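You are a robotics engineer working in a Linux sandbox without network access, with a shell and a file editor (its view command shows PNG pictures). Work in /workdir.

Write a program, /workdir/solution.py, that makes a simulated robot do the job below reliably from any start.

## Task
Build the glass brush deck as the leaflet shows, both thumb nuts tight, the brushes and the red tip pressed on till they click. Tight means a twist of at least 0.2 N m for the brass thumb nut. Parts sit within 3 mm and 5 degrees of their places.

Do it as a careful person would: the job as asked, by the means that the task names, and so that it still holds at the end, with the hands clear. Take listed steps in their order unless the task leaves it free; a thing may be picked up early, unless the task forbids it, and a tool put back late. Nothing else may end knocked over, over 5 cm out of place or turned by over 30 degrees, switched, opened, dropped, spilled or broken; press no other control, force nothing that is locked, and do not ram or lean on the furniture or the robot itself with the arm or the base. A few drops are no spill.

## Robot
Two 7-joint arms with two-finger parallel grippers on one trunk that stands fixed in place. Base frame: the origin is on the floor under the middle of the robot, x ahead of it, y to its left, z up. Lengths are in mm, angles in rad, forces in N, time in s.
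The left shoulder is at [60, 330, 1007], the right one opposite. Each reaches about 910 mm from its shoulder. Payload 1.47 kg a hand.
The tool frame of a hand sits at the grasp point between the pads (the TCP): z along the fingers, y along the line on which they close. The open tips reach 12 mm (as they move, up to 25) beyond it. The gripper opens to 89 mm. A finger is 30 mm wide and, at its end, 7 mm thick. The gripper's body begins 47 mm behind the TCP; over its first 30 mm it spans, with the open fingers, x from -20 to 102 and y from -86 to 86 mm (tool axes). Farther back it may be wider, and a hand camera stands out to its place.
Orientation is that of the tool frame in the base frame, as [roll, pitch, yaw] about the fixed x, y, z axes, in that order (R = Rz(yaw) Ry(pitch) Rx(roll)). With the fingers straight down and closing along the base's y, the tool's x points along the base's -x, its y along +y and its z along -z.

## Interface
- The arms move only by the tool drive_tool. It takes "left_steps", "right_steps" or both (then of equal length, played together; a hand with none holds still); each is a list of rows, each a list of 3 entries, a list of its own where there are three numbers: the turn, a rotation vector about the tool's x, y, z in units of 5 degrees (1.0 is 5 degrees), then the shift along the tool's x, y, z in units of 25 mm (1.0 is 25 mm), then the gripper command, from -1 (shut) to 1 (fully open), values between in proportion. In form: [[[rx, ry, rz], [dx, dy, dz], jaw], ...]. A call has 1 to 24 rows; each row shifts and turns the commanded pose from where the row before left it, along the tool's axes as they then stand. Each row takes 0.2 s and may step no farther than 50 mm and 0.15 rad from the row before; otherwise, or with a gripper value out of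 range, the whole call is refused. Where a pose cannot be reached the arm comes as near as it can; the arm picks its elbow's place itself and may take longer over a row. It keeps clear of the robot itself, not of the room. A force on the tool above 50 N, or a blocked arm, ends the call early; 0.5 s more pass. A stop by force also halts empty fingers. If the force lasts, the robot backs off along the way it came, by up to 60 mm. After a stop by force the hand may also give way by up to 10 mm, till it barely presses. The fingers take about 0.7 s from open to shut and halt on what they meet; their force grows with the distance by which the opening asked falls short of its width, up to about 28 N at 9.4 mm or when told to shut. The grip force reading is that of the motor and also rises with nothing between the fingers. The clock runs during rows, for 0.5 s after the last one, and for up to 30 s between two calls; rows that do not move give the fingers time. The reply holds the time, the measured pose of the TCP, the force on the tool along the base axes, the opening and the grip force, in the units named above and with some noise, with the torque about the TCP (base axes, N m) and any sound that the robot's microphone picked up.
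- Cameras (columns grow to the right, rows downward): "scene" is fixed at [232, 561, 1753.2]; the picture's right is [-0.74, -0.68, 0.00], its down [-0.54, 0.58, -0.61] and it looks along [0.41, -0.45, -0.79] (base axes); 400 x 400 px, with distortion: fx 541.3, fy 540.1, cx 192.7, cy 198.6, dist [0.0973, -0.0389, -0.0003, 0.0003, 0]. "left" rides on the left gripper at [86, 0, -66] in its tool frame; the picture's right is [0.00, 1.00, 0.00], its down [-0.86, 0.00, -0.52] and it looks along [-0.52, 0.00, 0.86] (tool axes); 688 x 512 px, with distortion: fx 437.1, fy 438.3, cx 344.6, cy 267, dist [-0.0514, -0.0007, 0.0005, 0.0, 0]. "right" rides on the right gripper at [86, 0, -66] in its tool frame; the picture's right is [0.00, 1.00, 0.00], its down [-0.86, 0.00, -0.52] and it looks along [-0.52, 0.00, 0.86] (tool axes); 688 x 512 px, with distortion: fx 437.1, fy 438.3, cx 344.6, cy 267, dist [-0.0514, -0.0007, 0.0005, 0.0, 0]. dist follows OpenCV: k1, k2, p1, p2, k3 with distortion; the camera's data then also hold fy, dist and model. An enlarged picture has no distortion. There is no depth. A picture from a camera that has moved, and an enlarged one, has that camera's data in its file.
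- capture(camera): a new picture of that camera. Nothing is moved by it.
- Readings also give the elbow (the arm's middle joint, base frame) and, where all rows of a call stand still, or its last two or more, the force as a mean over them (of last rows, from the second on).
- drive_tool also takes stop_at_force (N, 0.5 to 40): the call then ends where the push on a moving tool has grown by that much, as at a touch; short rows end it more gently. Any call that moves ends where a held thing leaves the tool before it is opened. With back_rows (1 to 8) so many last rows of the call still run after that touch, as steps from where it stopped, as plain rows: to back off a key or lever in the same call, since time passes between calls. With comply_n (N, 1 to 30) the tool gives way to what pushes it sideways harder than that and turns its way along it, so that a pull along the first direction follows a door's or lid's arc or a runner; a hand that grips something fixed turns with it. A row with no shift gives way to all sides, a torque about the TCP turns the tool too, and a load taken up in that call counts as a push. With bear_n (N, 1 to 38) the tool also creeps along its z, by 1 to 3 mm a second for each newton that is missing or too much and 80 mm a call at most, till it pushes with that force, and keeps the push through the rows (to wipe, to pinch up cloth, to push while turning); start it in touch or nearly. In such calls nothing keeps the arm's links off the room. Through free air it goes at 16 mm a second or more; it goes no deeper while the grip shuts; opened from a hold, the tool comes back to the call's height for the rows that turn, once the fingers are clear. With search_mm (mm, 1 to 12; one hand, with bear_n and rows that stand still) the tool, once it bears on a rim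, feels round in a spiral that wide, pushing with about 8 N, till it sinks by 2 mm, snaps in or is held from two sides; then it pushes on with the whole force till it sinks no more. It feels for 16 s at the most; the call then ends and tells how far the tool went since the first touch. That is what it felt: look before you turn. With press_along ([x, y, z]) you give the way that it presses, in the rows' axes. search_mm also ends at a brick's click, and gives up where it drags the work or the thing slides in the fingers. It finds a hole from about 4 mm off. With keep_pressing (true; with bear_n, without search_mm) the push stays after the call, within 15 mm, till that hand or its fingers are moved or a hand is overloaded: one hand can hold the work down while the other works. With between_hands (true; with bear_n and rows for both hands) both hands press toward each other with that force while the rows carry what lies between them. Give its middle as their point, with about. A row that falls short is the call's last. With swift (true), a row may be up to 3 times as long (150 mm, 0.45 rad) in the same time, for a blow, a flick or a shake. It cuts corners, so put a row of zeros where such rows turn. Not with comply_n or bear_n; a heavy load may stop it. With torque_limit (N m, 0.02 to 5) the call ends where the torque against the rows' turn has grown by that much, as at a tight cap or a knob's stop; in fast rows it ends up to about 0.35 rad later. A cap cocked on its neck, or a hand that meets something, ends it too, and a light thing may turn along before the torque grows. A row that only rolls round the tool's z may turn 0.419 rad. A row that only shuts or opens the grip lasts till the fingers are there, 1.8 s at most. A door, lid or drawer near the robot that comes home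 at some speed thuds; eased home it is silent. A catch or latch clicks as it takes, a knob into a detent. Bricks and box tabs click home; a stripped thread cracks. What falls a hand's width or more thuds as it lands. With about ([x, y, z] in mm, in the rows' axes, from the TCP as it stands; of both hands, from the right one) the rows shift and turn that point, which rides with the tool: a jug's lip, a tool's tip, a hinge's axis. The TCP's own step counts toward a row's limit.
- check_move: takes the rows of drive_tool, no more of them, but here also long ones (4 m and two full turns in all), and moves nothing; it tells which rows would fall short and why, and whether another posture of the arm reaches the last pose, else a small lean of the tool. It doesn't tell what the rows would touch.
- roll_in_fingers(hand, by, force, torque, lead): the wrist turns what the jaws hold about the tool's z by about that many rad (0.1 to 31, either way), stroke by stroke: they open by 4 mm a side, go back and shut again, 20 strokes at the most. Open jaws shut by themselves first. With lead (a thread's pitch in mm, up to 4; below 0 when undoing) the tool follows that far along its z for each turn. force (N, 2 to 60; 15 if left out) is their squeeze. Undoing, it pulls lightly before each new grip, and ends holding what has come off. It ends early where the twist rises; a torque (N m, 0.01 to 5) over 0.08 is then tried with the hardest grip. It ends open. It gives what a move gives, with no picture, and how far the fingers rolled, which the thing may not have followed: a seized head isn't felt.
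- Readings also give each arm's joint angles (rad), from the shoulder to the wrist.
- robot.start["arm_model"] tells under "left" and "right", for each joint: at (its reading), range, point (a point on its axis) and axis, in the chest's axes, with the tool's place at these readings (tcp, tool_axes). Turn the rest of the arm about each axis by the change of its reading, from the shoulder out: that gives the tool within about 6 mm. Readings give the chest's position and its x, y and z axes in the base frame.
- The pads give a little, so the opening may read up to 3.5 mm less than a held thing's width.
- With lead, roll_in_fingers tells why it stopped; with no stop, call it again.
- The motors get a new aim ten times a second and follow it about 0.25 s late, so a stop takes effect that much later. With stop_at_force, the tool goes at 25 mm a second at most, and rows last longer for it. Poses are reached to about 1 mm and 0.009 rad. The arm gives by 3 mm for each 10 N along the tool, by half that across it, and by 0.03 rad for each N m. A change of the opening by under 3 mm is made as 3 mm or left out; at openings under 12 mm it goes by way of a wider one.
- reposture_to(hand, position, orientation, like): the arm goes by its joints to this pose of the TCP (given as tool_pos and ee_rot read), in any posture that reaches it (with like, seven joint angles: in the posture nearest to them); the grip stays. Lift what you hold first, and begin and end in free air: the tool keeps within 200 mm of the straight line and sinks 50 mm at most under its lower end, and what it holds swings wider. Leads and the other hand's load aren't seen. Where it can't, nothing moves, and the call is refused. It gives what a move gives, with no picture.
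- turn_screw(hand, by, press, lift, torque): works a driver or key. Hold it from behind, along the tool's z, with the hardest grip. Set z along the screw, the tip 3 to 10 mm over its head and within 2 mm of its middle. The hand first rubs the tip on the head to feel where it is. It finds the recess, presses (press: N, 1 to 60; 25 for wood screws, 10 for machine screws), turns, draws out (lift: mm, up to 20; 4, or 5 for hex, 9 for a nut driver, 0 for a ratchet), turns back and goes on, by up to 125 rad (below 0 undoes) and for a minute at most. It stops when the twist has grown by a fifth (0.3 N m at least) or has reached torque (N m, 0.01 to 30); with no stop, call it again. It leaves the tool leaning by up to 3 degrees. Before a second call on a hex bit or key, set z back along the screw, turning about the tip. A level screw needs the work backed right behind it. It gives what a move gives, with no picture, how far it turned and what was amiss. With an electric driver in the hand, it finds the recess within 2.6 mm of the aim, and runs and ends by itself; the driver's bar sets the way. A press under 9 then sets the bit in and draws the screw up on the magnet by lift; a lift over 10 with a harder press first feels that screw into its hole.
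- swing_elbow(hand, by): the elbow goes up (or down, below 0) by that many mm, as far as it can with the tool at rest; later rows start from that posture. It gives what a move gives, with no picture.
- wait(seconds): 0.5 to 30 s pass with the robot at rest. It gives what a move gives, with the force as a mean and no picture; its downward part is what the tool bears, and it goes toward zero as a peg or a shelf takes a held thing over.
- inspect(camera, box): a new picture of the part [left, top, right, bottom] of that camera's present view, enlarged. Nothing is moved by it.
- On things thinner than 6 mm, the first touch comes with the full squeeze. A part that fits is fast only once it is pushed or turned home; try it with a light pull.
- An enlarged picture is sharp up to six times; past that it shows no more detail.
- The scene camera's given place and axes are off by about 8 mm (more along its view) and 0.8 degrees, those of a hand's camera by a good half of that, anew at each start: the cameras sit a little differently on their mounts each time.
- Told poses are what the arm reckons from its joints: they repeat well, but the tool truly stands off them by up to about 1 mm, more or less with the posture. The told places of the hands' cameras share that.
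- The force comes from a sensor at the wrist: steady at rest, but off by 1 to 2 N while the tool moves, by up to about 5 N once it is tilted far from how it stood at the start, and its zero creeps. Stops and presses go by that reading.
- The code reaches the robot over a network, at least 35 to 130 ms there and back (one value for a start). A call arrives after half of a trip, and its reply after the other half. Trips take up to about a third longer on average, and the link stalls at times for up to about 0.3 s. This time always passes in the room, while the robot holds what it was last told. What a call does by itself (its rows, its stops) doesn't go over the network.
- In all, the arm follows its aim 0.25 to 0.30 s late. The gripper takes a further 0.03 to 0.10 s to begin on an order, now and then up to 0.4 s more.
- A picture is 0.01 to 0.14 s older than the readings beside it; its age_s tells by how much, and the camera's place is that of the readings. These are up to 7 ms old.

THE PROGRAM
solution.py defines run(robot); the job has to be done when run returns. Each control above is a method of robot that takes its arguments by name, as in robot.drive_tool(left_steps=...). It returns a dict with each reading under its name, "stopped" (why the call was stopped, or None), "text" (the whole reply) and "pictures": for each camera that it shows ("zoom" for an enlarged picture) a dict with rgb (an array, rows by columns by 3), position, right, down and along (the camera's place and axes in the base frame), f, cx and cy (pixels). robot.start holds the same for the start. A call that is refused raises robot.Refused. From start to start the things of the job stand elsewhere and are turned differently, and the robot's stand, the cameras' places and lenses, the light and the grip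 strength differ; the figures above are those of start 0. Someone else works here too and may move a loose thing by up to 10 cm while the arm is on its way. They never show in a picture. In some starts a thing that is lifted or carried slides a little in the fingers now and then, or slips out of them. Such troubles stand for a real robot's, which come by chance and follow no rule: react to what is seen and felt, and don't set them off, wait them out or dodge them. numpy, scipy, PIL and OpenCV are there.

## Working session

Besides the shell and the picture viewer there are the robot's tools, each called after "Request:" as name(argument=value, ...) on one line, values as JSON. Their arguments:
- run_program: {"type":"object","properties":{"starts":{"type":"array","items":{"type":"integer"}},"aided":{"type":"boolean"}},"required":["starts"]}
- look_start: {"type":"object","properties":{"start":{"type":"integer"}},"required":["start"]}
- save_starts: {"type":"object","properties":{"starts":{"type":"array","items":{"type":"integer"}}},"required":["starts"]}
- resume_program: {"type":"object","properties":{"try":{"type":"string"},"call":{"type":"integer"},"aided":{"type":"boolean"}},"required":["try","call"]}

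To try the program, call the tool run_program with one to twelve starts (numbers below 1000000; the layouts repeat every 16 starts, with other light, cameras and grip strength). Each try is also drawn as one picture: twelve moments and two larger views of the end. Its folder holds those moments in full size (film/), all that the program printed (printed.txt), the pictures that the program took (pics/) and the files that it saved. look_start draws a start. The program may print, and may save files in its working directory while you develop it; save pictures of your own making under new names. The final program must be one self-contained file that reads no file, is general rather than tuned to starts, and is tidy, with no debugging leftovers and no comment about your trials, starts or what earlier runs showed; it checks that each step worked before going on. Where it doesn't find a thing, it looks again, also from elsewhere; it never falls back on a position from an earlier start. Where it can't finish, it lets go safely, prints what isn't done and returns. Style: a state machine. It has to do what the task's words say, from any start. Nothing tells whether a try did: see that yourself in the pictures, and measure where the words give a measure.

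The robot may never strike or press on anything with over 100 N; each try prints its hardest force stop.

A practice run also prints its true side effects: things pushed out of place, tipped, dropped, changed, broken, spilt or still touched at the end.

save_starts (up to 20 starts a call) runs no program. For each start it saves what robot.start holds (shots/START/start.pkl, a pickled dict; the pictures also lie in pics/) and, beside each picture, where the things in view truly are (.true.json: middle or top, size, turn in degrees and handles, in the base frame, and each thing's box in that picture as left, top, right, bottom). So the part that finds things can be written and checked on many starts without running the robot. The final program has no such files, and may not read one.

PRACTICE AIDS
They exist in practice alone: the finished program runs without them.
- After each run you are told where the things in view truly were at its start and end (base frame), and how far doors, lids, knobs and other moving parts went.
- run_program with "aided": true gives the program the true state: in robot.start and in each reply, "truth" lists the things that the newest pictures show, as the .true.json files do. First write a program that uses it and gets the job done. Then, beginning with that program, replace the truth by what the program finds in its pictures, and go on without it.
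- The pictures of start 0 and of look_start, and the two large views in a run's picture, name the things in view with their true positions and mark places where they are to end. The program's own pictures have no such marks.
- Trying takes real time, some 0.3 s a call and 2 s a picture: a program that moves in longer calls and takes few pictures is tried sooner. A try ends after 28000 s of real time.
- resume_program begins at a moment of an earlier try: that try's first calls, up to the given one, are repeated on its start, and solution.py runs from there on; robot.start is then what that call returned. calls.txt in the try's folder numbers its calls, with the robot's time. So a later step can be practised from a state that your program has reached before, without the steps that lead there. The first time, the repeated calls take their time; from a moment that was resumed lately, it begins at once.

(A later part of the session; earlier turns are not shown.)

View /workdir/dev/a.png

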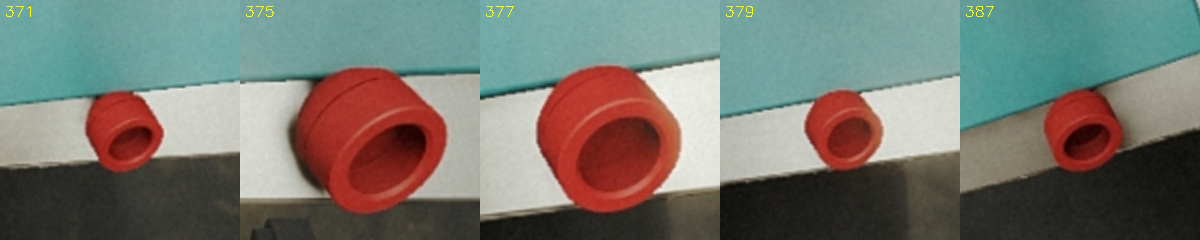

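```bash
cd /workdir/dev; ls; cat build.sh; wc -l p*.py; cat p1_base.py
```

```text
M.pkl
a.png
b.png
build.sh
c.png
d.png
dv.py
kin.py
lg.sh
lib0.py
m1.py
mont.py
old
p1_base.py
p2_vis.py
p3_model.py
p4_job.py
scenes.png
t1.py
t10.py
t11.py
t12.py
t13.py
t14.py
t15.py
t16.py
t17.py
t18.py
t19.py
t2.py
t20.py
t21.py
t22.py
t23.py
t24.py
t25.py
t3.py
t4.py
t5.py
t6.py
t7.py
t8.py
t9.py
v0.py
x006.npy
x1.py
x10.py
x11.py
x12.py
x13.py
x14.py
x15.py
x16.py
x17.py
x18.py
x19.py
x2.py
x20.py
x21.py
x22.py
x23.py
x24.py
x25.py
x3.py
x4.py
x5.py
x6.py
x7.py
x8.py
x9.py
x_common.py
x_dev.py
x_drop.py
x_tmp.py
#!/bin/bash
cd /workdir/dev; cat p[0-9]_*.py "$@" > ../solution.py; python3 -m py_compile ../solution.py
  258 p1_base.py
  208 p2_vis.py
  126 p3_model.py
  659 p4_job.py
 1251 total
"""Builds the glass brush deck: five wheels, the plate, two nuts, the tall brush, its tip and four short brushes."""
from collections import namedtuple

import cv2
import numpy as np
from scipy.optimize import least_squares
from scipy.sparse.csgraph import shortest_path
from scipy.spatial.transform import Rotation

UP = np.array([0.0, 0.0, 1.0])
SHOULDER = {'left': np.array([60.0, 330.0]), 'right': np.array([60.0, -330.0])}
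CAMERA_AT = np.array([86.0, 0.0, -66.0])
LEAN = 0.545  # with the fingers leaning so far, the hand's camera looks straight down
FINGER_END = 25.0
CORNER = np.array([-15.0, 0.0, FINGER_END])  # the lowest edge of leaning fingers
FULL_OPENING = 89.0
UPRIGHT_REACH, REACH_PER_LEAN, LEANING_REACH = 712.0, 260.0, 820.0
WRIST, WRIST_REACH = 228.0, 675.0  # the wrist lies so far behind the tool, and so far at most from the shoulder
CLEAR_Z = 1005.0  # a tool at this height passes over everything of the kit


class Setback(Exception):
    """A step went wrong in a way that another try may mend."""


# ---------------------------------------------------------------- geometry
# A pose is x, y, yaw, the height of the thing's foot, and its tilt about x and y.

def turn(vector):
    return Rotation.from_rotvec(vector).as_matrix()


def turn_between(a, b):
    """Rotation vector, in the axes of a, that takes a to b."""
    return Rotation.from_matrix(a.T @ b).as_rotvec()


def attitude(heading, lean=LEAN):
    """Tool axes with level jaws, the fingers leaning towards `heading`, the camera on that side."""
    return turn(UP * heading) @ np.diag([1.0, -1.0, -1.0]) @ turn([0.0, lean, 0.0])


def at(xy, z):
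    return np.array([xy[0], xy[1], z], float)


def toward(heading):
    return np.array([np.cos(heading), np.sin(heading), 0.0])


def apart(a, b):
    return float(np.hypot(a[0] - b[0], a[1] - b[1]))


def wrap(angle, period=2 * np.pi):
    return (angle + period / 2) % period - period / 2


def pose_at(xy, z, yaw=0.0):
    return np.array([xy[0], xy[1], yaw, z, 0.0, 0.0])


def axes_of(pose):
    return turn([pose[4], pose[5], 0.0]) @ turn(UP * pose[2])


def pose_from(foot, axes):
    tilt = np.arccos(np.clip(axes[2, 2], -1, 1)) * toward(np.arctan2(axes[1, 2], axes[0, 2]) + np.pi / 2)
    level = turn(-tilt) @ axes
    return np.r_[foot[:2], np.arctan2(level[1, 0], level[0, 0]), foot[2], tilt[:2]]


def tilt_of(pose):
    return float(np.hypot(*pose[4:]))


def placed(pose, points):
    """Points of a thing's own frame in the base frame."""
    return np.asarray(points, float) @ axes_of(pose).T + at(pose, pose[3])


def plain(values):
    return [float(v) for v in values]


def route(start, goal, posts, shoulder, margin=72.0):
    """Corners of a short level way from start to goal that keeps off the posts, or None."""
    ring = np.array([toward(a)[:2] for a in np.arange(12) * np.pi / 6])
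    rooms = [min(margin, apart(post, start) - 1, apart(post, goal) - 1) for post in posts]
    corners = [post[:2] + (room + 8) * way for post, room in zip(posts, rooms) for way in ring]
    nodes = np.array([start[:2], goal[:2]] + [c for c in corners if apart(c, shoulder) < LEANING_REACH])
    legs = nodes[None] - nodes[:, None]
    lengths = np.linalg.norm(legs, axis=2) + 1e-6
    costs = lengths + 20.0
    for post, room in zip(posts, rooms):
        offset = (post[:2] - nodes)[:, None]
        share = np.clip(np.sum(offset * legs, 2) / lengths ** 2, 0, 1)
        costs[np.linalg.norm(offset - share[..., None] * legs, axis=2) < room] = np.inf
    before = shortest_path(costs, indices=1, return_predecessors=True)[1]
    way = [0]
    while way[-1] > 1 or len(way) == 1:
        way.append(before[way[-1]])
    return nodes[way[1:]] if way[-1] == 1 else None


# ---------------------------------------------------------------- the arms

class Hand:
    """One arm with its gripper and camera."""

    def __init__(self, robot, side):
        self.robot, self.side, self.shoulder = robot, side, SHOULDER[side]
        self.mount = np.zeros(6)
        self.opening = FULL_OPENING
        self.aim = np.eye(3)
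        self.grip = None
        self.parked = False
        self.sounds = ''
        self.read(robot.start)

    def read(self, reply):
        self.pos = np.array(reply[self.side + '_tool_pos'], float)
        self.rot = Rotation.from_euler('xyz', reply[self.side + '_ee_rot']).as_matrix()
        self.force = np.array(reply.get(self.side + '_mean force', reply[self.side + '_ft_force']), float)
        self.width = reply[self.side + '_gripper_width']
        self.twist = np.abs(reply[self.side + '_joint angles'])[[2, 4]].max()  # of the upper arm or the forearm
        self.sounds += str(reply.get('heard') or '')
        if np.linalg.norm(turn_between(self.aim, self.rot)) > 0.014:
            self.aim = self.rot
        self.parked = False
        watch(self, reply)  #dev
        return reply.get('stopped')

    def bearing(self, point):
        return float(np.arctan2(point[1] - self.shoulder[1], point[0] - self.shoulder[0]))

    def row(self, shift=(0, 0, 0), spin=(0, 0, 0)):
        jaw = float(np.clip(2 * self.opening / FULL_OPENING - 1, -1, 1))
        return [plain(np.degrees(spin) / 5), plain(np.divide(shift, 25)), jaw]

    def drive(self, rows, **options):
        return self.read(self.robot.drive_tool(**{self.side + '_steps': rows}, **options))

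    def go(self, pos, rot=None, step=35.0, **options):
        """Straight move; returns why it stopped, or None."""
        rot = self.aim if rot is None else rot
        shift, spin = np.asarray(pos, float) - self.pos, turn_between(self.aim, rot)
        count = int(max(1, np.ceil(np.linalg.norm(shift) / step), np.ceil(np.linalg.norm(spin) / 0.13)))
        rows = [self.row((self.aim @ turn(spin * k / count)).T @ shift / count, spin / count) for k in range(count)]
        rows.append(self.row())
        stopped = None
        while rows and not stopped:
            self.aim = rot
            stopped, rows = self.drive(rows[:24], **options), rows[24:]
        return stopped

    def settle(self, pos, point=(0, 0, 0)):
        """Trims the position until a point that rides with the tool is at `pos`."""
        for gain in (1.0, 0.7, 0.7, 0.7):
            error = pos - self.pos - self.rot @ point
            if np.linalg.norm(error[:2]) < 0.5 and abs(error[2]) < 1.2:
                return
            self.go(self.pos + gain * error)
        if apart(pos, self.pos + self.rot @ point) > 2.5:
            raise Setback('the arm falls short')

    def rise(self, z):
        if z > self.pos[2] + 2:
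            self.go(at(self.pos, z))

    def reposture(self, pos, rot):
        """Goes to a pose by the joints, with the elbow up."""
        sign = 1 if self.side == 'right' else -1
        bearing, heading = self.bearing(pos), np.arctan2(rot[0, 1], -rot[1, 1])
        like = [sign * bearing, 0.3, 0.0, 1.9, 0.0, 0.6, sign * wrap(bearing - heading)]
        self.aim = rot
        self.read(self.robot.reposture_to(hand=self.side, position=plain(pos), like=plain(like),
                                          orientation=plain(Rotation.from_matrix(rot).as_euler('xyz'))))

    def swing_towards(self, pos, rot):
        """Goes by the joints to a high pose from which `pos` lies straight ahead."""
        self.rise(CLEAR_Z)
        ahead = toward(self.bearing(pos))
        reach = min(max(apart(pos, self.shoulder) - 40, 470), 540 + WRIST * rot[:, 2] @ ahead)
        self.reposture(at(self.shoulder, CLEAR_Z) + reach * ahead, rot)

    def reaches(self, pos, rot):
        return np.linalg.norm(pos - WRIST * rot[:, 2] - at(self.shoulder, CLEAR_Z)) < WRIST_REACH

    def set_jaws(self, opening):
        self.opening = opening
        self.drive([self.row()] * 3)

    def downward(self):
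        """The way to push, in the tool's axes: slanted, because a loaded arm springs outwards."""
        way = self.rot.T @ (-UP - 0.3 * toward(self.bearing(self.pos)))
        return way / np.linalg.norm(way)

    def press(self, force, **options):
        self.drive([self.row()] * 10, bear_n=force, press_along=plain(self.downward()), **options)

    def ease(self):
        """Takes a push off again; the arm springs by about a millimetre for each newton."""
        for _ in range(5):
            if self.force[2] > 3:
                self.drive([self.row(-self.downward() * min(self.force[2], 25))] + [self.row()] * 3)

    def tug(self):
        """Pulls lightly and tells whether the held thing stays down."""
        height, pull = self.pos[2], max(self.force[2], 0) + 4
        self.drive([self.row(-self.downward() * pull)] + [self.row()] * 3)
        fast = self.pos[2] - height < 1.5
        self.drive([self.row(self.downward() * 4)] + [self.row()] * 3)
        return fast

    def roll(self, by, **options):
        """Turns what is between the jaws; tells whether the twist reached the torque asked for."""
        return 'torque asked for' in str(self.read(self.robot.roll_in_fingers(hand=self.side, by=by, **options)))

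    def hold(self, pose):
        """Notes where the held thing sits in the fingers."""
        self.grip = self.rot.T @ (at(pose, pose[3]) - self.pos), self.rot.T @ axes_of(pose)

    def held(self):
        """The present pose of the held thing."""
        return pose_from(self.pos + self.rot @ self.grip[0], self.rot @ self.grip[1])

    def bring(self, pose, **options):
        """Moves the held thing to a pose."""
        rot = axes_of(pose) @ self.grip[1].T
        return self.go(at(pose, pose[3]) - rot @ self.grip[0], rot, **options)

    @staticmethod
    def viewpoint(target, height, heading):
        """The tool's pose that puts the camera so high over a point."""
        rot = attitude(heading)
        return target + UP * height - rot @ CAMERA_AT, rot

    def shape(self):
        """Points all over the gripper and its camera, in the tool's axes."""
        half = self.opening / 2
        slices = ((25, -15, 15, half, half + 7), (8, -15, 15, half, half + 12), (-10, -15, 15, half, half + 15),
                  (-25, -8, 8, half, half + 32), (-38, -22, 24, 0, half + 48), (-60, -25, 28, 0, half + 48),
                  (-50, 72, 102, 0, 16), (-80, -53, 102, 0, 20), (-100, -33, 33, 0, 55), (-145, -40, 40, 0, 50))
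        return np.array([(x, side * y, z) for z, back, front, inner, outer in slices for side in (1, -1)
                         for x in np.linspace(back, front, 2 + (front - back) // 12)
                         for y in np.linspace(inner, outer, 2 + int(outer - inner) // 12)])

    def look(self):
        view = View(self.robot.capture(camera=self.side)['pictures'][self.side], self.mount)
        for side in (1, -1):
            finger = [(x, side * (self.width / 2 + y), z) for x in (-16, 16)
                      for y, z in ((0, FINGER_END + 1), (12, FINGER_END + 1), (0, -25), (36, -25))]
            view.cover(self.pos + finger @ self.rot.T)
        keep(self, view)  #dev
        return view
```

```bash
cd /workdir/dev; cat p2_vis.py; cat p3_model.py
```

```text
# ---------------------------------------------------------------- seeing

class View:
    """A picture and its camera, whose told place is corrected by `mount` (turn, shift)."""

    def __init__(self, picture, mount, clear=None):
        self.picture = picture
        self.rgb = picture['rgb'].astype(np.float32)
        self.clear = np.ones(self.rgb.shape[:2], np.uint8) if clear is None else clear
        self.clear[:4] = self.clear[-4:] = self.clear[:, :4] = self.clear[:, -4:] = 0
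        self.focal = np.array([picture['f'], picture.get('fy', picture['f'])])
        self.centre = np.array([picture['cx'], picture['cy']])
        self.dist = np.array(picture.get('dist', np.zeros(5)), float)
        self.remount(mount)

    def remount(self, mount):
        told = np.array([self.picture[k] for k in ('right', 'down', 'along')], float).T
        self.pos = np.array(self.picture['position'], float) + told @ mount[3:6]
        self.axes = told @ turn(mount[:3])
        return self

    def project(self, points):
        local = (np.asarray(points, float) - self.pos) @ self.axes
        depth = np.maximum(local[..., 2], 1.0)
        x, y = np.clip(local[..., 0] / depth, -1.5, 1.5), np.clip(local[..., 1] / depth, -1.5, 1.5)
        k1, k2, p1, p2, k3 = self.dist
        r2 = x * x + y * y
        radial = 1 + r2 * (k1 + r2 * (k2 + r2 * k3))
        bent = np.stack([x * radial + 2 * p1 * x * y + p2 * (r2 + 2 * x * x),
                         y * radial + 2 * p2 * x * y + p1 * (r2 + 2 * y * y)], -1)
        return bent * self.focal + self.centre

    def cover(self, points):
        """Marks what a solid with these corners hides."""
        cv2.fillConvexPoly(self.clear, cv2.convexHull(np.rint(self.project(points)).astype(np.int32)), 0)

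    def shows(self, pixels):
        cells = np.clip(np.rint(pixels).astype(int), 0, np.array(self.clear.shape[::-1]) - 1)
        return self.clear[cells[..., 1], cells[..., 0]] > 0

    def sample(self, pixels):
        grid = np.asarray(pixels, np.float32)
        return cv2.remap(self.rgb, grid[..., 0], grid[..., 1], cv2.INTER_LINEAR, borderMode=cv2.BORDER_REPLICATE)

    def colour(self, points):
        pixels = self.project(points)
        shown = self.shows(pixels)
        return np.median(self.sample(pixels[None])[0, shown if shown.any() else ~shown], 0) + 1.0

    def plan(self, centre, half, z, cell):
        """The picture laid on the level plane at height z: colours, what is in view, and each cell's place."""
        ticks = np.arange(-half, half + cell / 2, cell)
        gx, gy = np.meshgrid(centre[0] + ticks, centre[1] + ticks)
        grid = np.stack([gx, gy, np.full_like(gx, z)], -1)
        pixels = self.project(grid)
        return self.sample(pixels), self.shows(pixels), grid

    def edges(self, outline, pose, reach):
        """Looks across an outline for its edge: which points are in view, which have one, where, and the way across."""
        points, normals = outline.at(pose)
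        pixels = self.project(points)
        along = self.project(points + np.cross(UP, normals) * 0.2) - pixels
        along /= np.linalg.norm(along, axis=1, keepdims=True) + 1e-9
        across = np.stack([-along[:, 1], along[:, 0]], 1)
        across *= np.sign(np.sum(across * (self.project(points + normals * 0.2) - pixels), 1))[:, None]
        span = max(2.0, reach * self.focal[0] / np.linalg.norm(points - self.pos, axis=1).mean())
        steps = np.arange(-np.ceil(span) - 2, np.ceil(span) + 2.1, 0.5)
        line = pixels[:, None] + steps[None, :, None] * across[:, None]
        profile = sum(self.sample(line + k * along[:, None]) for k in (-1.0, 0.0, 1.0)) / 3
        profile = cv2.GaussianBlur(profile, (7, 1), 1.2)
        slope = profile[:, 2:] - profile[:, :-2]
        strength = np.linalg.norm(slope, axis=2) / np.sqrt(3)
        strength *= outline.sign[:, None] * slope.sum(2) >= 0
        before, here, after, steps = strength[:, :-2], strength[:, 1:-1], strength[:, 2:], steps[2:-2]
        peaks = np.where((here >= before) & (here > after) & (np.abs(steps) <= span), here, 0.0)
        best = np.argmax(np.sqrt(peaks) * np.exp(-0.5 * (steps / span) ** 2), 1)
        a, b, c = (v[np.arange(len(best)), best] for v in (before, here, after))
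        offset = steps[best] + 0.25 * np.clip((a - c) / np.minimum(a - 2 * b + c, -1e-6), -1, 1)
        seen = self.shows(pixels) & (outline.facing * np.sum(normals * (self.pos - points), 1) >= 0)
        found = seen & (peaks[np.arange(len(best)), best] > 2.5)
        return seen, found, pixels + offset[:, None] * across, across


class Outline:
    """Level edges of a thing, as points with outward normals.

    sign: brighter (+1) or darker (-1) outside. facing: seen only where it faces the camera (+1) or faces away (-1).
    """

    def __init__(self, points, normals, sign=0, facing=0):
        self.points, self.normals = np.asarray(points, float), np.asarray(normals, float)
        self.sign, self.facing = (np.broadcast_to(v, len(self.points)).astype(float) for v in (sign, facing))

    def __add__(self, other):
        return Outline(*(np.concatenate([getattr(self, k), getattr(other, k)])
                         for k in ('points', 'normals', 'sign', 'facing')))

    def at(self, pose):
        return placed(pose, self.points), self.normals @ axes_of(pose).T


def rings(centres, radius, z, sign=0, count=24, middle=0.0, half=np.pi, facing=0):
    """Circles, or arcs that reach `half` to each side of the direction `middle`."""
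    normals = np.array([toward(middle + half * ((2 * k + 1) / count - 1)) for k in range(count)])
    points = np.vstack([at(c, z) + radius * normals for c in centres])
    return Outline(points, np.tile(normals, (len(centres), 1)), sign, facing)


def box(half_x, half_y, z, sign=0, facing=0, centre=(0, 0), sides=range(4), margin=5.0, gap=3.0):
    """A rectangle's sides, counted from +x by quarter turns."""
    points, normals = [], []
    for side in sides:
        out = toward(side * np.pi / 2)
        reach, half = (half_y, half_x) if side % 2 else (half_x, half_y)
        for s in np.linspace(margin - half, half - margin, max(4, int(2 * (half - margin) / gap))):
            points.append(at(centre, z) + reach * out + s * np.cross(UP, out))
            normals.append(out)
    return Outline(points, normals, sign, facing)


def search(view, outline, guess, half, yaws=(0.0,), cell=1.0, count=1, depth=13.0):
    """Best places (score, pose) of an outline within `half` of `guess`, by the directions of edges."""
    level = np.median(outline.points[:, 2])
    flat = np.abs(outline.points[:, 2] - level) < depth
    level += guess[3]
    stencils = []
    for yaw in yaws:
        points, normals = (v[flat] for v in outline.at(pose_at(guess, guess[3], yaw)))
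        rays = points - view.pos
        stencils.append((view.pos + rays * (level - view.pos[2]) / rays[:, 2:] - at(guess, level), normals))
    pad = int(np.ceil(max(np.abs(points).max() for points, _ in stencils) / cell)) + 1
    rgb, shown, grid = view.plan(guess, (int(half / cell) + pad) * cell, level, cell)
    rgb = cv2.GaussianBlur(rgb, (0, 0), 0.9)
    gx, gy = cv2.Sobel(rgb, -1, 1, 0) / 8, cv2.Sobel(rgb, -1, 0, 1) / 8
    energy = (gx * gx + gy * gy).mean(2) + 16.0
    field = np.dstack([(gx * gx - gy * gy).mean(2) / energy, (2 * gx * gy).mean(2) / energy,
                       gx.mean(2) / np.sqrt(energy), gy.mean(2) / np.sqrt(energy)]) * shown[..., None]
    sign, scores = outline.sign[flat], []
    for points, n in stencils:
        weights = np.stack([(n[:, 0] ** 2 - n[:, 1] ** 2) * (sign == 0), 2 * n[:, 0] * n[:, 1] * (sign == 0),
                            n[:, 0] * sign, n[:, 1] * sign], 1) / len(n)
        kernel = np.zeros((2 * pad + 1, 2 * pad + 1, 4), np.float32)
        cells = np.rint(points[:, :2] / cell).astype(int) + pad
        np.add.at(kernel, (cells[:, 1], cells[:, 0]), weights)
        scores.append(cv2.matchTemplate(field.astype(np.float32), kernel, cv2.TM_CCORR))
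    which, score = np.argmax(scores, 0), np.max(scores, 0)
    places = []
    for _ in range(count):
        row, col = np.unravel_index(np.argmax(score), score.shape)
        places.append((float(score[row, col]), pose_at(grid[row + pad, col + pad], guess[3], yaws[which[row, col]])))
        cv2.circle(score, (int(col), int(row)), int(16 / cell), -1.0, -1)
    return places


def gaps(view, outline, pose, edges):
    _, found, pixels, across = edges
    return np.sum((view.project(placed(pose, outline.points[found])) - pixels[found]) * across[found], 1)


def fit(views, outline, pose, free=(0, 1), reaches=(3.0, 1.5, 1.0)):
    """Draws an outline onto the pictures' edges. Gives the share of its visible length that matches, and the pose."""
    unit = np.diag([1.0, 1.0, 0.01, 1.0, 0.02, 0.02])[list(free)]

    def misfits(change):
        return np.concatenate([gaps(view, outline, pose + change @ unit, e) for view, e in zip(views, edges)])

    for reach in reaches:
        edges = [view.edges(outline, pose, reach) for view in views]
        if min(e[1].sum() for e in edges) < 10:
            return 0.0, pose
        change = least_squares(lambda c: np.r_[misfits(c), 0.05 * c], np.zeros(len(free)),
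                               loss='cauchy', f_scale=0.35 * reach + 0.2).x
        pose = pose + change @ unit
    scale = views[0].focal[0] / np.linalg.norm(placed(pose, outline.points).mean(0) - views[0].pos)
    matches = np.sum(np.abs(misfits(np.zeros(len(free)))) < max(0.45 * scale, 0.8))
    return float(matches / sum(max(e[0].sum(), 0.25 * len(outline.points)) for e in edges)), pose


def best_of(results):
    return max(results, key=lambda result: result[0])


def pin_down(view, outline, guess, rises=(0.0,)):
    """Share and exact pose of a large thing near `guess`; its height is free if several `rises` are to be tried."""
    free = (0, 1, 2, 3) if len(rises) > 1 else (0, 1, 2)
    yaws = guess[2] + np.radians(np.arange(-2.4, 2.5, 0.8))
    _, pose = best_of([search(view, outline, pose_at(guess, guess[3] + rise), 7, yaws, 0.8)[0] for rise in rises])
    return best_of([fit([view], outline, start, free, (1.8, 1.2, 1.0)) for start in (pose, guess)])


def solve_mount(views, outline, poses, mount=(0,) * 6):
    """From several views of one thing: the camera's correction, the thing's pose, and each view's share."""
    unit = np.array([0.002] * 3 + [1.0] * 5 + [0.01])
    state = np.r_[mount, np.median(poses, 0)[:3]] / unit
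    edges = [view.edges(outline, pose, 1.2) for view, pose in zip(views, poses)]

    def misfits(x):
        x = x * unit
        return [gaps(v.remount(x[:6]), outline, pose_at(x[6:8], 0, x[8]), e) for v, e in zip(views, edges)]

    for soft in (4.0, 1.0, 0.5):
        state = least_squares(lambda x: np.concatenate(misfits(x) + [0.05 * x[:6]]), state,
                              loss='cauchy', f_scale=soft).x
    shares = [np.sum(np.abs(gap) < 1.2) / max(e[0].sum(), 1) for gap, e in zip(misfits(state), edges)]
    state = state * unit
    return state[:6], pose_at(state[6:8], 0, state[8]), shares


# ---------------------------------------------------------------- the kit
# The case's own x is along its short side. Its outlines carry true heights, those of parts start at the foot.

MIDDLE = [(0.0, 0.0)]
CORNERS = [(42.0, 42.0), (-42.0, 42.0), (42.0, -42.0), (-42.0, -42.0)]
STUDS = [(0.0, -78.0), (0.0, 78.0)]
TABS = [(-66.0, 0.0), (66.0, 0.0)]
TABLE_Z, BOARD_Z, WHEEL_Z, RIM_Z, DECK_Z, BRUSH_Z, STUD_Z, SPINDLE_Z = 740, 748, 758, 778, 781, 784, 797, 808
ALL_YAWS = np.radians(np.arange(-90, 90, 2.0))


def tab_outline(z):
    left, right = (box(6, 14, z + 19, 1, -1, tab, margin=2, gap=1.5) + box(6, 14, z, 1, 1, tab, margin=2, gap=1.5)
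                   for tab in TABS)
    return left + right


RIM = box(81.8, 93.8, RIM_Z - 0.4)
OPEN_CASE = RIM + box(78.2, 90.2, RIM_Z - 0.4, 1) + rings(STUDS, 9.0, RIM_Z, 0, 20)
SHUT_CASE = (RIM + box(78.2, 90.2, RIM_Z - 0.4, 1, sides=(0, 2)) + box(74, 92, DECK_Z, -1, sides=(0, 2))
             + tab_outline(DECK_Z))
BOLTED_CASE = SHUT_CASE + rings(STUDS, 13.1, DECK_Z + 15, 0, 32) + rings(STUDS, 3.8, DECK_Z + 15, 1, 16)

# What the gripper must keep off, as upright cylinders: x, y, radius, top.
CASE_BULK = ([(x, y, 3, RIM_Z) for x, y, _ in box(80, 92, 0, margin=0, gap=10).points]
             + [(*place, 5, SPINDLE_Z) for place in MIDDLE + CORNERS] + [(*place, 9, STUD_Z) for place in STUDS])
PLATE_BULK = ([(x, y, 18, 3) for x in np.linspace(-56, 56, 5) for y in np.linspace(-74, 74, 6)]
              + [(*tab, 14, 22) for tab in TABS])

# A form is how a fallen part looks from above in one attitude. foot, axes: the part's own frame within it.
Form = namedtuple('Form', 'outline patch foot axes yaws')


def tipped(profile, circles, skin, tilt):
    """The form of a turned part with this profile, these edges and these coloured rings, each as (radius, height)."""
    radii, heights = np.transpose(profile)
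    axes = turn([0.0, tilt, 0.0])
    foot = np.array([-np.sin(tilt) * heights[-1] / 2, 0, np.max(radii * np.sin(tilt) - heights * np.cos(tilt))])

    def in_sight(points):
        rays = points[:, None] + np.arange(3, 120, 1.5)[:, None] * axes[2]
        return np.all(np.hypot(rays[..., 0], rays[..., 1]) > np.interp(rays[..., 2], heights, radii, 0, 0) - 0.5, 1)

    def hoops(pairs):
        return [rings(MIDDLE, radius, z, count=int(12 + 2 * radius) if radius > 5 else 48) for radius, z in pairs]

    points = [hoop.points for hoop in hoops(circles)]
    tangents = [np.cross(UP, hoop.normals) for hoop in hoops(circles)]
    for (r0, z0), (r1, z1) in zip(profile, profile[1:]):
        length = np.hypot(r1 - r0, z1 - z0)
        for side in (1, -1) if z1 > z0 + 1 else ():
            way = np.array([0, side * (r1 - r0), z1 - z0]) / length
            points.append((0, side * r0, z0) + np.outer(np.arange(1.2, length - 0.5, 1.8), way))
            tangents.append(np.tile(way, (len(points[-1]), 1)))
    points, normals = np.vstack(points), np.cross(np.vstack(tangents) @ axes.T, UP)
    spread = np.linalg.norm(normals, axis=1)
    keep = in_sight(points) & (spread > 0.45)
    points, normals = points[keep] @ axes.T + foot, normals[keep] / spread[keep, None]
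    offsets = points - points[:, None]
    keep = ~np.any((np.hypot(offsets[..., 0], offsets[..., 1]) < 1.8) & (offsets[..., 2] > 2.4), 1)
    patch = np.vstack([hoop.points for hoop in hoops(skin)])
    yaws = np.arange(0, 2 * np.pi, np.pi / 18) if np.sin(tilt) > 0.01 else (0.0,)
    return Form(Outline(points[keep], normals[keep]), patch[in_sight(patch)] @ axes.T + foot, foot, axes, yaws)


# outline: as seen from above. in_hand: as seen between the jaws. patch: where its colour shows.
# pinch: height of the fingers' lowest edge over the foot. width: what the jaws read on it.
# waist, girth: the height and the width at which it is taken when it has fallen over.
Part = namedtuple('Part', 'name outline in_hand patch colour radius height pinch width profile forms waist girth')


def is_white(r, g, b):
    return r < 1.4 * b and g < 1.3 * r


def wheel(name, colour):
    outline = rings(MIDDLE, 28.6, 7, 1, 48) + rings(MIDDLE, 25.4, 8, -1, 48) + rings(MIDDLE, 4.3, 19, 1, 20)
    profile = [(25.4, 0), (28.6, 1), (28.6, 7), (25.4, 8), (11, 8), (11, 20)]
    circles = [(4.3, 0), (25.4, 0), (28.6, 1), (28.6, 7), (25.4, 8), (11, 20), (4.3, 20)]
    forms = [tipped(profile, circles, [(18, 0.5), (18, 7.5), (11, 14)], tilt)
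             for tilt in (0, 0.35, 0.7, 1.1, np.pi / 2, 2.1, 2.55, np.pi)]
    return Part(name, outline, outline, rings(MIDDLE, 20, 8).points, colour, 29, 20, 10, 22, profile, forms, 4, 57)


def brush(name, colour, height):
    stem = rings(MIDDLE, 8.82, height - 1.5, -1, 40, facing=-1) + rings(MIDDLE, 9, height - 19, -1, 12, facing=1)
    lowest_bristles = rings(MIDDLE, 24.5, 21, 0, 32, 0, 0.9)
    return Part(name, stem, lowest_bristles, rings(MIDDLE, 15, height - 20).points, colour, 26, height, height - 15, 18,
                [], [], height - 9, 18)


NUT_OUTLINE = rings(MIDDLE, 13.1, 15, 0, 32) + rings(MIDDLE, 3.8, 15, 1, 16)
NUT_PROFILE = [(8.5, 0), (8.5, 5), (13.1, 5), (13.1, 15)]
TIP_PROFILE = [(14, 0), (14, 15), (12.5, 19), (9, 22), (3, 23.5)]
NUT_FORMS = [tipped(NUT_PROFILE, [(3.8, 0), (8.5, 0), (13.1, 5), (13.1, 15), (3.8, 15)],
                    [(11, 5.5), (12.4, 10), (8.5, 14.5)], tilt) for tilt in (0, 0.4, 0.85, np.pi / 2, 2.6, np.pi)]
TIP_FORMS = [tipped(TIP_PROFILE, [(9.8, 0), (14, 0), (14, 11)] if tilt else [(14.1, 12)], [(11.5, 0.5), (13.2, 6), (8, 20.5)], tilt)
             for tilt in (0, np.pi / 2, 2.2, np.pi)]
PLATE_OUTLINE = box(74, 92, 3) + rings(MIDDLE + CORNERS, 4.5, 3, 1, 16) + rings(STUDS, 3.5, 3, 1, 12)
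PLATE_PATCH = rings(MIDDLE, 19, 3).points
PLATE_FORMS = [Form(Outline(*PLATE_OUTLINE.at(pose), PLATE_OUTLINE.sign), placed(pose, PLATE_PATCH), UP * pose[3],
                    axes_of(pose), np.arange(0, yaws, 0.06))
               for pose, yaws in (((0,) * 6, np.pi), ((0, 0, 0, 33, 0.36, 0), 2 * np.pi), ((0, 0, 0, 26, 0, 0.36), 2 * np.pi))]
ORANGE = wheel('orange wheel', lambda r, g, b: r > 1.6 * b)
WHITE = wheel('white wheel', is_white)
PLATE = Part('deck plate', PLATE_OUTLINE, PLATE_OUTLINE, PLATE_PATCH, is_white, 118, 22, 5, 28, [], PLATE_FORMS, 0, 0)
NUT = Part('thumb nut', NUT_OUTLINE, NUT_OUTLINE, rings(MIDDLE, 8.5, 15).points,
           lambda r, g, b: 0.8 * g < r < 1.8 * g and r > 0.85 * b, 14, 15, 2.5, 26, NUT_PROFILE, NUT_FORMS, 10, 26)
TALL = brush('tall black brush', lambda r, g, b: max(r, g, b) < 130 and b < 1.5 * r, 131)
SHORT = brush('short blue brush', lambda r, g, b: b > 1.6 * r and b > 1.2 * g, 101)
TIP = Part('red tip', rings(MIDDLE, 14.1, 12, 0, 32),
           rings(MIDDLE, 13.9, 1, 0, 16, 0, 1.0) + rings(MIDDLE, 14.5, 14.5, 0, 16, np.pi, 1.0),
           rings(MIDDLE, 8.5, 18).points, lambda r, g, b: r > 1.8 * g and r > 1.8 * b, 15, 23, 4, 28, TIP_PROFILE, TIP_FORMS, 7, 28)

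# place: in the case's frame. entry: the top of what it goes on. seat: where its foot comes to rest.
# finish: the state that makes it fast.
Step = namedtuple('Step', 'part place entry seat finish')
STEPS = ([Step(ORANGE, MIDDLE[0], SPINDLE_Z, WHEEL_Z, 'release')]
         + [Step(WHITE, place, SPINDLE_Z, WHEEL_Z, 'release') for place in CORNERS]
         + [Step(PLATE, MIDDLE[0], SPINDLE_Z, RIM_Z, 'release')]
         + [Step(NUT, place, STUD_Z, DECK_Z + 7, 'release') for place in STUDS]
         + [Step(TALL, MIDDLE[0], SPINDLE_Z, BRUSH_Z, 'click')]
         + [Step(TIP, MIDDLE[0], BRUSH_Z + TALL.height, BRUSH_Z + TALL.height - 11, 'click')]
         + [Step(SHORT, place, SPINDLE_Z, BRUSH_Z, 'click') for place in CORNERS])
```

```bash
cd /workdir/dev; sed -n 1,340p p4_job.py
```

```text
# ---------------------------------------------------------------- the job

BOARDS = [(630, 290), (630, -290)]
LOOKOUTS = [(x, y) for x in (600, 720, 840) for y in range(-480, 481, 120)]
TOPPLED = 0.7  # a part that is tilted by more is set upright first
FLAT_LEAN = 1.15  # the fingers may lean so far without the gripper touching the table
WAIST_AT = np.array([-3.0, 0.0, 15.0])  # where a toppled part is held, in the tool's axes
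TRIES = 6


def is_brush(part):
    return part is TALL or part is SHORT


def is_wheel(part):
    return part is ORANGE or part is WHITE


def is_toppled(part, pose):
    return part is not PLATE and tilt_of(pose) > TOPPLED


def solid(pose, radius, low, high):
    return placed(pose, (rings(MIDDLE, radius, low) + rings(MIDDLE, radius, high)).points)


def fit_standing(view, part, guess):
    """Share and pose of a round part that stands on the board or on the table."""
    pose = fit([view], part.outline, guess, (0, 1, 3))[1]
    return fit([view], part.outline, pose_at(pose, np.clip(pose[3], TABLE_Z, BOARD_Z + 6)))


def fit_fallen(views, part, guess, half):
    """Poses of the parts of one kind near `guess`, in any attitude, the surest first."""
    view, matches, places = views[-1], [], []
    for form in part.forms:
        hits = [hit for rise in (-4, 12, 28, 44) for hit in search(
            view, form.outline, pose_at(guess, BOARD_Z + rise), half, form.yaws, 1.1 + part.radius / 130, 2, np.inf)]
        for score, pose in sorted(hits, key=lambda hit: -hit[0])[:4]:
            share, pose = fit(views, form.outline, pose, range(6), (3 + part.radius / 25, 3.0, 2.0, 1.2))
            trace('   form', np.arccos(form.axes[2, 2]), score, share, share * len(form.outline.points), pose) if share > 0.5 else 0  #dev
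            if (share > 0.7 and tilt_of(pose) < 0.35 and TABLE_Z - 2.5 - 30 * tilt_of(pose) < pose[3] < SPINDLE_Z + 10
                    and part.colour(*view.colour(placed(pose, form.patch)))):
                matches.append(((share - 0.4) * len(form.outline.points),
                                pose_from(placed(pose, form.foot), axes_of(pose) @ form.axes)))
    for _, pose in sorted(matches, key=lambda match: -match[0]):
        if all(apart(middle(part, pose), middle(part, other)) > part.radius for other in places):
            places.append(pose)
    return places


def middle(part, pose):
    return placed(pose, UP * part.height / 2)


def bulk(part, pose):
    """Upright cylinders (x, y, radius, top) that hold a part."""
    if part is PLATE:
        return [np.insert(placed(pose, (x, y, top)), 2, radius) for x, y, radius, top in PLATE_BULK]
    if is_brush(part):
        return [(*pose[:2], part.radius, pose[3] + part.height - 16), (*pose[:2], 10, pose[3] + part.height)]
    along, across = abs(np.cos(tilt_of(pose))), np.sin(tilt_of(pose))
    x, y, z = middle(part, pose)
    return [(x, y, max(part.radius, part.height / 2 * across), z + part.height / 2 * along + part.radius * across)]


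def grasp_pose(part, pose, lean):
    """For taking a part whose own x points away from the arm: the tool's place over it and on it, and its axes."""
    behind = (3.0 if is_brush(part) else 7.0) + 15 * max(0.0, LEAN - abs(lean))
    ahead = (TABS[0][0] if part is PLATE else 0.0) - behind * np.sign(lean)
    rot = axes_of(pose) @ attitude(0, lean)
    lowest = rot @ (CORNER * (np.sign(lean), 1, 1))
    return *(placed(pose, [(ahead, 0, part.height + 6), (ahead, 0, part.pinch)]) - lowest), rot


class Job:
    """The state machine: each state is a method that returns the name of the next."""

    def __init__(self, robot):
        self.robot = robot
        self.state = 'prepare'
        self.hands = [Hand(robot, 'left'), Hand(robot, 'right')]
        self.hand = self.hands[0]
        self.case = None
        self.done = 0  # steps finished
        self.fitted = 0  # steps whose part is on the case
        self.setbacks = 0  # in the present step
        self.loose = []  # (part, pose) of what was seen lying about
        self.source = pose_at(BOARDS[0], BOARD_Z)  # where the part in work lay
        self.lean = LEAN  # of the fingers against the axis of the part that they hold
        self.home = self.source  # the last level place that a part was taken from
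        self.bays = []  # where the small parts lay at first
        self.tried = []  # tool axes with which the part in work was reached for
        self.fallen = set()  # names of the parts that may lie in any attitude

    def run(self):
        while self.state:
            note(self)  #dev
            try:
                self.state = getattr(self, self.state)()
            except (Setback, self.robot.Refused) as setback:
                print(f'{self.step.part.name}, {self.state}: {setback}')
                trace('SETBACK', setback)  #dev
                self.setbacks += 1
                self.state = 'recover' if self.setbacks < TRIES else 'finish' if self.setbacks < TRIES + 2 else None
        for step in STEPS[self.done:]:
            print('not done:', step.part.name)

    @property
    def step(self):
        return STEPS[min(self.done, len(STEPS) - 1)]

    def target(self, step=None):
        return placed(self.case, at((step or self.step).place, 0))[:2]

    # ---- moving about

    def park(self, hand):
        if not hand.parked:
            hand.rise(CLEAR_Z)
            hand.reposture([520, hand.shoulder[1], 1020], attitude(0))
            hand.parked = True

    def use_hand_near(self, point):
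        """Takes the arm that is nearest to a point and clears the other away."""
        self.hand, other = sorted(self.hands, key=lambda hand: apart(hand.shoulder, point))
        self.park(other)
        return self.hand

    def standing(self):
        """All parts whose place is known, as (part, pose)."""
        return [(step.part, pose_at(self.target(step), step.seat, self.case[2]))
                for step in STEPS[:self.fitted]] + self.loose

    def posts(self):
        return [(part, pose) for part, pose in self.standing() if is_brush(part)]

    def room(self, points):
        """How far some points stay from the parts and the case, all taken as upright cylinders."""
        cylinders = [cylinder for part, pose in self.standing() for cylinder in bulk(part, pose)]
        if self.case is not None:
            cylinders += [(*placed(self.case, (x, y, 0))[:2], radius, top) for x, y, radius, top in CASE_BULK]
        x, y, radius, top = np.array(cylinders + [(0, 0, np.inf, TABLE_Z - 10)], float).T[..., None]
        return np.maximum(np.hypot(points[:, 0] - x, points[:, 1] - y) - radius, points[:, 2] - top).min()

    def clearance(self, pos, rot):
        return self.room(pos + self.hand.shape() @ rot.T)

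    def merit(self, pos, rot):
        """How good a pose of the empty hand is for taking a part: free, within reach, and not tried in vain."""
        repeats = sum(np.linalg.norm(turn_between(rot, other)) < 0.3 for other in self.tried)
        room = self.clearance(pos, rot)
        return min(room, 3 * room, 6) + 40 * self.hand.reaches(pos, rot) - 4 * repeats

    def skyline(self, pos):
        """The height of the tallest thing near the hand's way to a point."""
        here = self.hand.pos
        return max([SPINDLE_Z] + [pose[3] + part.height + 13 for part, pose in self.posts()
                                  if apart(pose, here) + apart(pose, pos) < apart(here, pos) + 250])

    def travel(self, pos, rot):
        """Takes the empty hand to a pose, over whatever stands in between."""
        hand, goal = self.hand, pos
        while self.clearance(pos, rot) < 2:
            pos = pos + 15 * UP
        spin = turn_between(hand.rot, rot)
        if any(self.clearance(hand.pos + share * (pos - hand.pos), hand.rot @ turn(share * spin)) < 12
               for share in np.linspace(0, 1, 3 + int(apart(hand.pos, pos) / 15))[1:-1]):
            level = max(self.skyline(pos) + 45, pos[2])
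            hand.rise(level)
            hand.go(at(pos, level), rot)
        if hand.go(pos, rot) or (pos is not goal and hand.go(goal, stop_at_force=6)):
            raise Setback('the arm was stopped on its way')

    def look_down(self, point, height, afresh=False):
        """A picture from straight over a point, or from as near to there as the arm can go."""
        hand = self.hand
        bearing = hand.bearing(point)
        point = point - toward(bearing) * max(0.0, apart(point, hand.shoulder) - LEANING_REACH + 20)
        pos, rot = hand.viewpoint(point, height, bearing)
        while self.clearance(pos, rot) < 12:
            pos[2] += 10
        if afresh or hand.twist > 1.3:
            hand.swing_towards(pos, rot)
        self.travel(pos, rot)
        return hand.look()

    def convey(self, goal):
        """Takes the held part over a pose, low and round the standing brushes."""
        hand, step = self.hand, self.step
        posts = [pose for _, pose in self.posts() if apart(pose, goal) > 1]
        level = max(step.entry, SPINDLE_Z) + 14
        way = route(hand.held(), goal, posts, hand.shoulder)
        if way is None:
            way, level = [goal], max(pose[3] + part.height for part, pose in self.posts()) + 25
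        sag = step.part.radius * np.sin(tilt_of(hand.held()))
        hand.go(hand.pos + UP * (level + sag - hand.held()[3]), step=25)
        for corner in way:
            self.check_grip()
            hand.bring(pose_at(corner, level, goal[2] if apart(corner, goal) < 1 else hand.bearing(corner)), step=25)
        self.check_grip()
        if hand.twist > 1.8:
            trace('untwist', hand.twist)  #dev
            hand.rise(CLEAR_Z + step.part.height)
            hand.reposture(hand.pos, hand.aim)
            hand.bring(pose_at(goal, level, goal[2]))
            self.check_grip()

    def hover(self, pose):
        """Puts the held part exactly at a pose."""
        self.hand.bring(pose)
        self.hand.settle(at(pose, pose[3]), self.hand.grip[0])
        self.check_grip()

    def lower(self, seat, leeway):
        """Lowers the held part by feel, feeling round if it stands on a rim; tells whether it got down."""
        hand = self.hand
        for feel in (False, False, True, False):
            if feel:
                hand.press(8, search_mm=5)
            else:
                hand.go(hand.pos + UP * (seat - 2.5 - hand.held()[3]), stop_at_force=5)
            trace('lower', hand.held(), seat, hand.force)  #dev
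            self.check_grip()
            if hand.held()[3] < seat + leeway:
                return True
        return False

    def let_go(self):
        hand = self.hand
        hand.ease()
        hand.set_jaws(max(hand.width, self.step.part.width) + 16)
        hand.grip = None
        hand.rise(hand.pos[2] + 60)

    def put_back(self):
        """Sets what the hand still holds down where it lay, and frees the hand."""
        hand = self.hand
        if hand.grip and self.grip_is_good():
            hand.ease()
            self.convey(self.home)
            self.hover(pose_at(self.home, self.home[3] + 20, self.home[2]))
            self.lower(self.home[3], 6)
        self.let_go()

    # ---- finding things

    def find_case(self, view, rises=(0.0,)):
        """Measures the case in a picture; gives its pose as seen, or None."""
        parts = [step.part.name for step in STEPS[:self.fitted]]
        outline = BOLTED_CASE if self.done >= 8 else SHUT_CASE if PLATE.name in parts else OPEN_CASE
        least = 0.6 if outline is OPEN_CASE else 0.45
        view = View(view.picture, self.hand.mount, view.clear.copy())
        for part, pose in self.posts():
            view.cover(solid(pose, part.radius + 2, 15, part.height - 15))
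            view.cover(solid(pose, 15, 0, part.height + 13 * (part is TALL)))
        share, pose = (0.0, None) if self.case is None else pin_down(view, outline, self.case, rises)
        if share < least:
            least += 0.12  # away from where it was, it takes a better match
            rough = search(view, outline, pose_at(view.pos, 0), 170, ALL_YAWS, 2.0)[0][1]
            share, pose = pin_down(view, outline, rough, rises)
        trace('case', share, pose)  #dev
        if share < least:
            return None
        yaw = 0.0 if self.case is None else self.case[2]
        pose[2] = yaw + wrap(pose[2] - yaw, np.pi)
        self.case = pose_at(pose, 0, pose[2])
        return pose

    def seek_case(self, rises=(0.0,)):
        """Looks for the case where it was, then from other places; tells whether it was seen."""
        places = ([] if self.case is None else [self.case]) + [(700, 0), (700, -130), (700, 130), (620, 0), (780, 0)]
        return any(self.find_case(self.look_down(at(place, RIM_Z), 330), rises) is not None for place in places)

    def on_case(self, point):
        return bool(np.all(np.abs((at(point, 0) - at(self.case, 0)) @ axes_of(self.case)) < (82, 94, 1)))

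    def spot(self, view, part, guess, half):
        """The loose parts of one kind that a picture shows near `guess`."""
        if part is PLATE:
            hits = search(view, part.outline, pose_at(guess, BOARD_Z + 6), half, ALL_YAWS, 2.0, 2)
            matches = [fit([view], part.outline, pose, range(6), (6.0, 3.5, 2.0, 1.2, 1.0)) for _, pose in hits]
        else:
            hits = search(view, part.outline, pose_at(guess, BOARD_Z), half, count=2 + int(half / 25))
            matches = [fit_standing(view, part, pose) for score, pose in hits if score > 0.3]
        for share, pose in matches:  #dev
            trace('  spot ' + part.name, share, pose, view.colour(placed(pose, part.patch))) if half < 100 and share > 0.5 else 0  #dev
        return [pose for share, pose in matches
                if share > 0.6 and part.colour(*view.colour(placed(pose, part.patch))) and not self.on_case(pose)]

    def spot_fallen(self, views, guess, half):
        """The loose parts of the kind in work near `guess` if such a one has fallen, the surest first."""
        part = self.step.part
        seats = [middle(part, pose) for kind, pose in self.standing()[:self.fitted] if kind is part]
        return [pose for pose in (fit_fallen(views, part, guess, half) if part.name in self.fallen else [])
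                if all(apart(middle(part, pose), seat) > 8 or middle(part, pose)[2] > seat[2] + 9 for seat in seats)]

    def survey(self, place):
        """Notes all loose parts that show from one lookout."""
        self.use_hand_near(place).opening = FULL_OPENING
        view = self.look_down(at(place, BOARD_Z), 350)
        kinds = {step.part.name: step.part for step in STEPS[self.fitted:]}.values()
        for part, pose in ([(part, pose) for part in kinds for pose in self.spot(view, part, place, 240)]
                           + [(self.step.part, pose) for pose in self.spot_fallen([view], place, 60 + self.step.part.radius / 2)]):
            self.forget(part, pose)
            self.loose.append((part, pose))
        trace('survey', np.array(place[:2]), *[f'{p.name.split()[-2]}{q[[0, 1, 3]].round()}' + (f'T{tilt_of(q):.1f}' if tilt_of(q) > 0.1 else '') for p, q in self.loose if not self.fallen or p is self.step.part])  #dev

    def forget(self, part, pose):
        self.loose = [(p, q) for p, q in self.loose
                      if p is not part or apart(middle(p, q), middle(p, pose)) > part.radius + 5]

    def pick_out(self, guess):
        """Measures the part in work from two sides; tells whether it is where it was noted."""
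        part = self.step.part
        hand = self.use_hand_near(0.7 * guess + 0.3 * self.home if part.name in self.fallen else guess)
        hand.opening = part.width + 18
        top, height = at(middle(part, guess), bulk(part, guess)[-1][3]), 220 if part is PLATE else 170
        aside = 60 * toward(hand.bearing(guess) + np.pi / 2)
        views = [self.look_down(top + aside, height, afresh=True), self.look_down(top, height)]
        self.forget(part, guess)
        roughs = self.spot_fallen(views, top, 25)[:1] or self.spot(views[1], part, guess, 25)
        if not roughs:
            return False
        trace('rough', roughs[0])  #dev
        if is_toppled(part, roughs[0]):
            self.source = roughs[0]
            return True
        if part is PLATE or is_wheel(part) or tilt_of(roughs[0]) > 0.3:
            free = range(6) if part is PLATE else (0, 1, 3, 4, 5)
        else:
            free, roughs = (0, 1, 3), [pose_at(rough, rough[3]) for rough in roughs]
        share, pose = best_of([fit(views, part.outline, rough, free) for rough in roughs])
        trace('picked', share, pose)  #dev
        if tilt_of(pose) < 0.04:
            pose[4:] = 0
        for level in (BOARD_Z, TABLE_Z):
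            if abs(pose[3] - level) < 3 and tilt_of(pose) == 0:
                pose[3] = level
        self.source = pose
```

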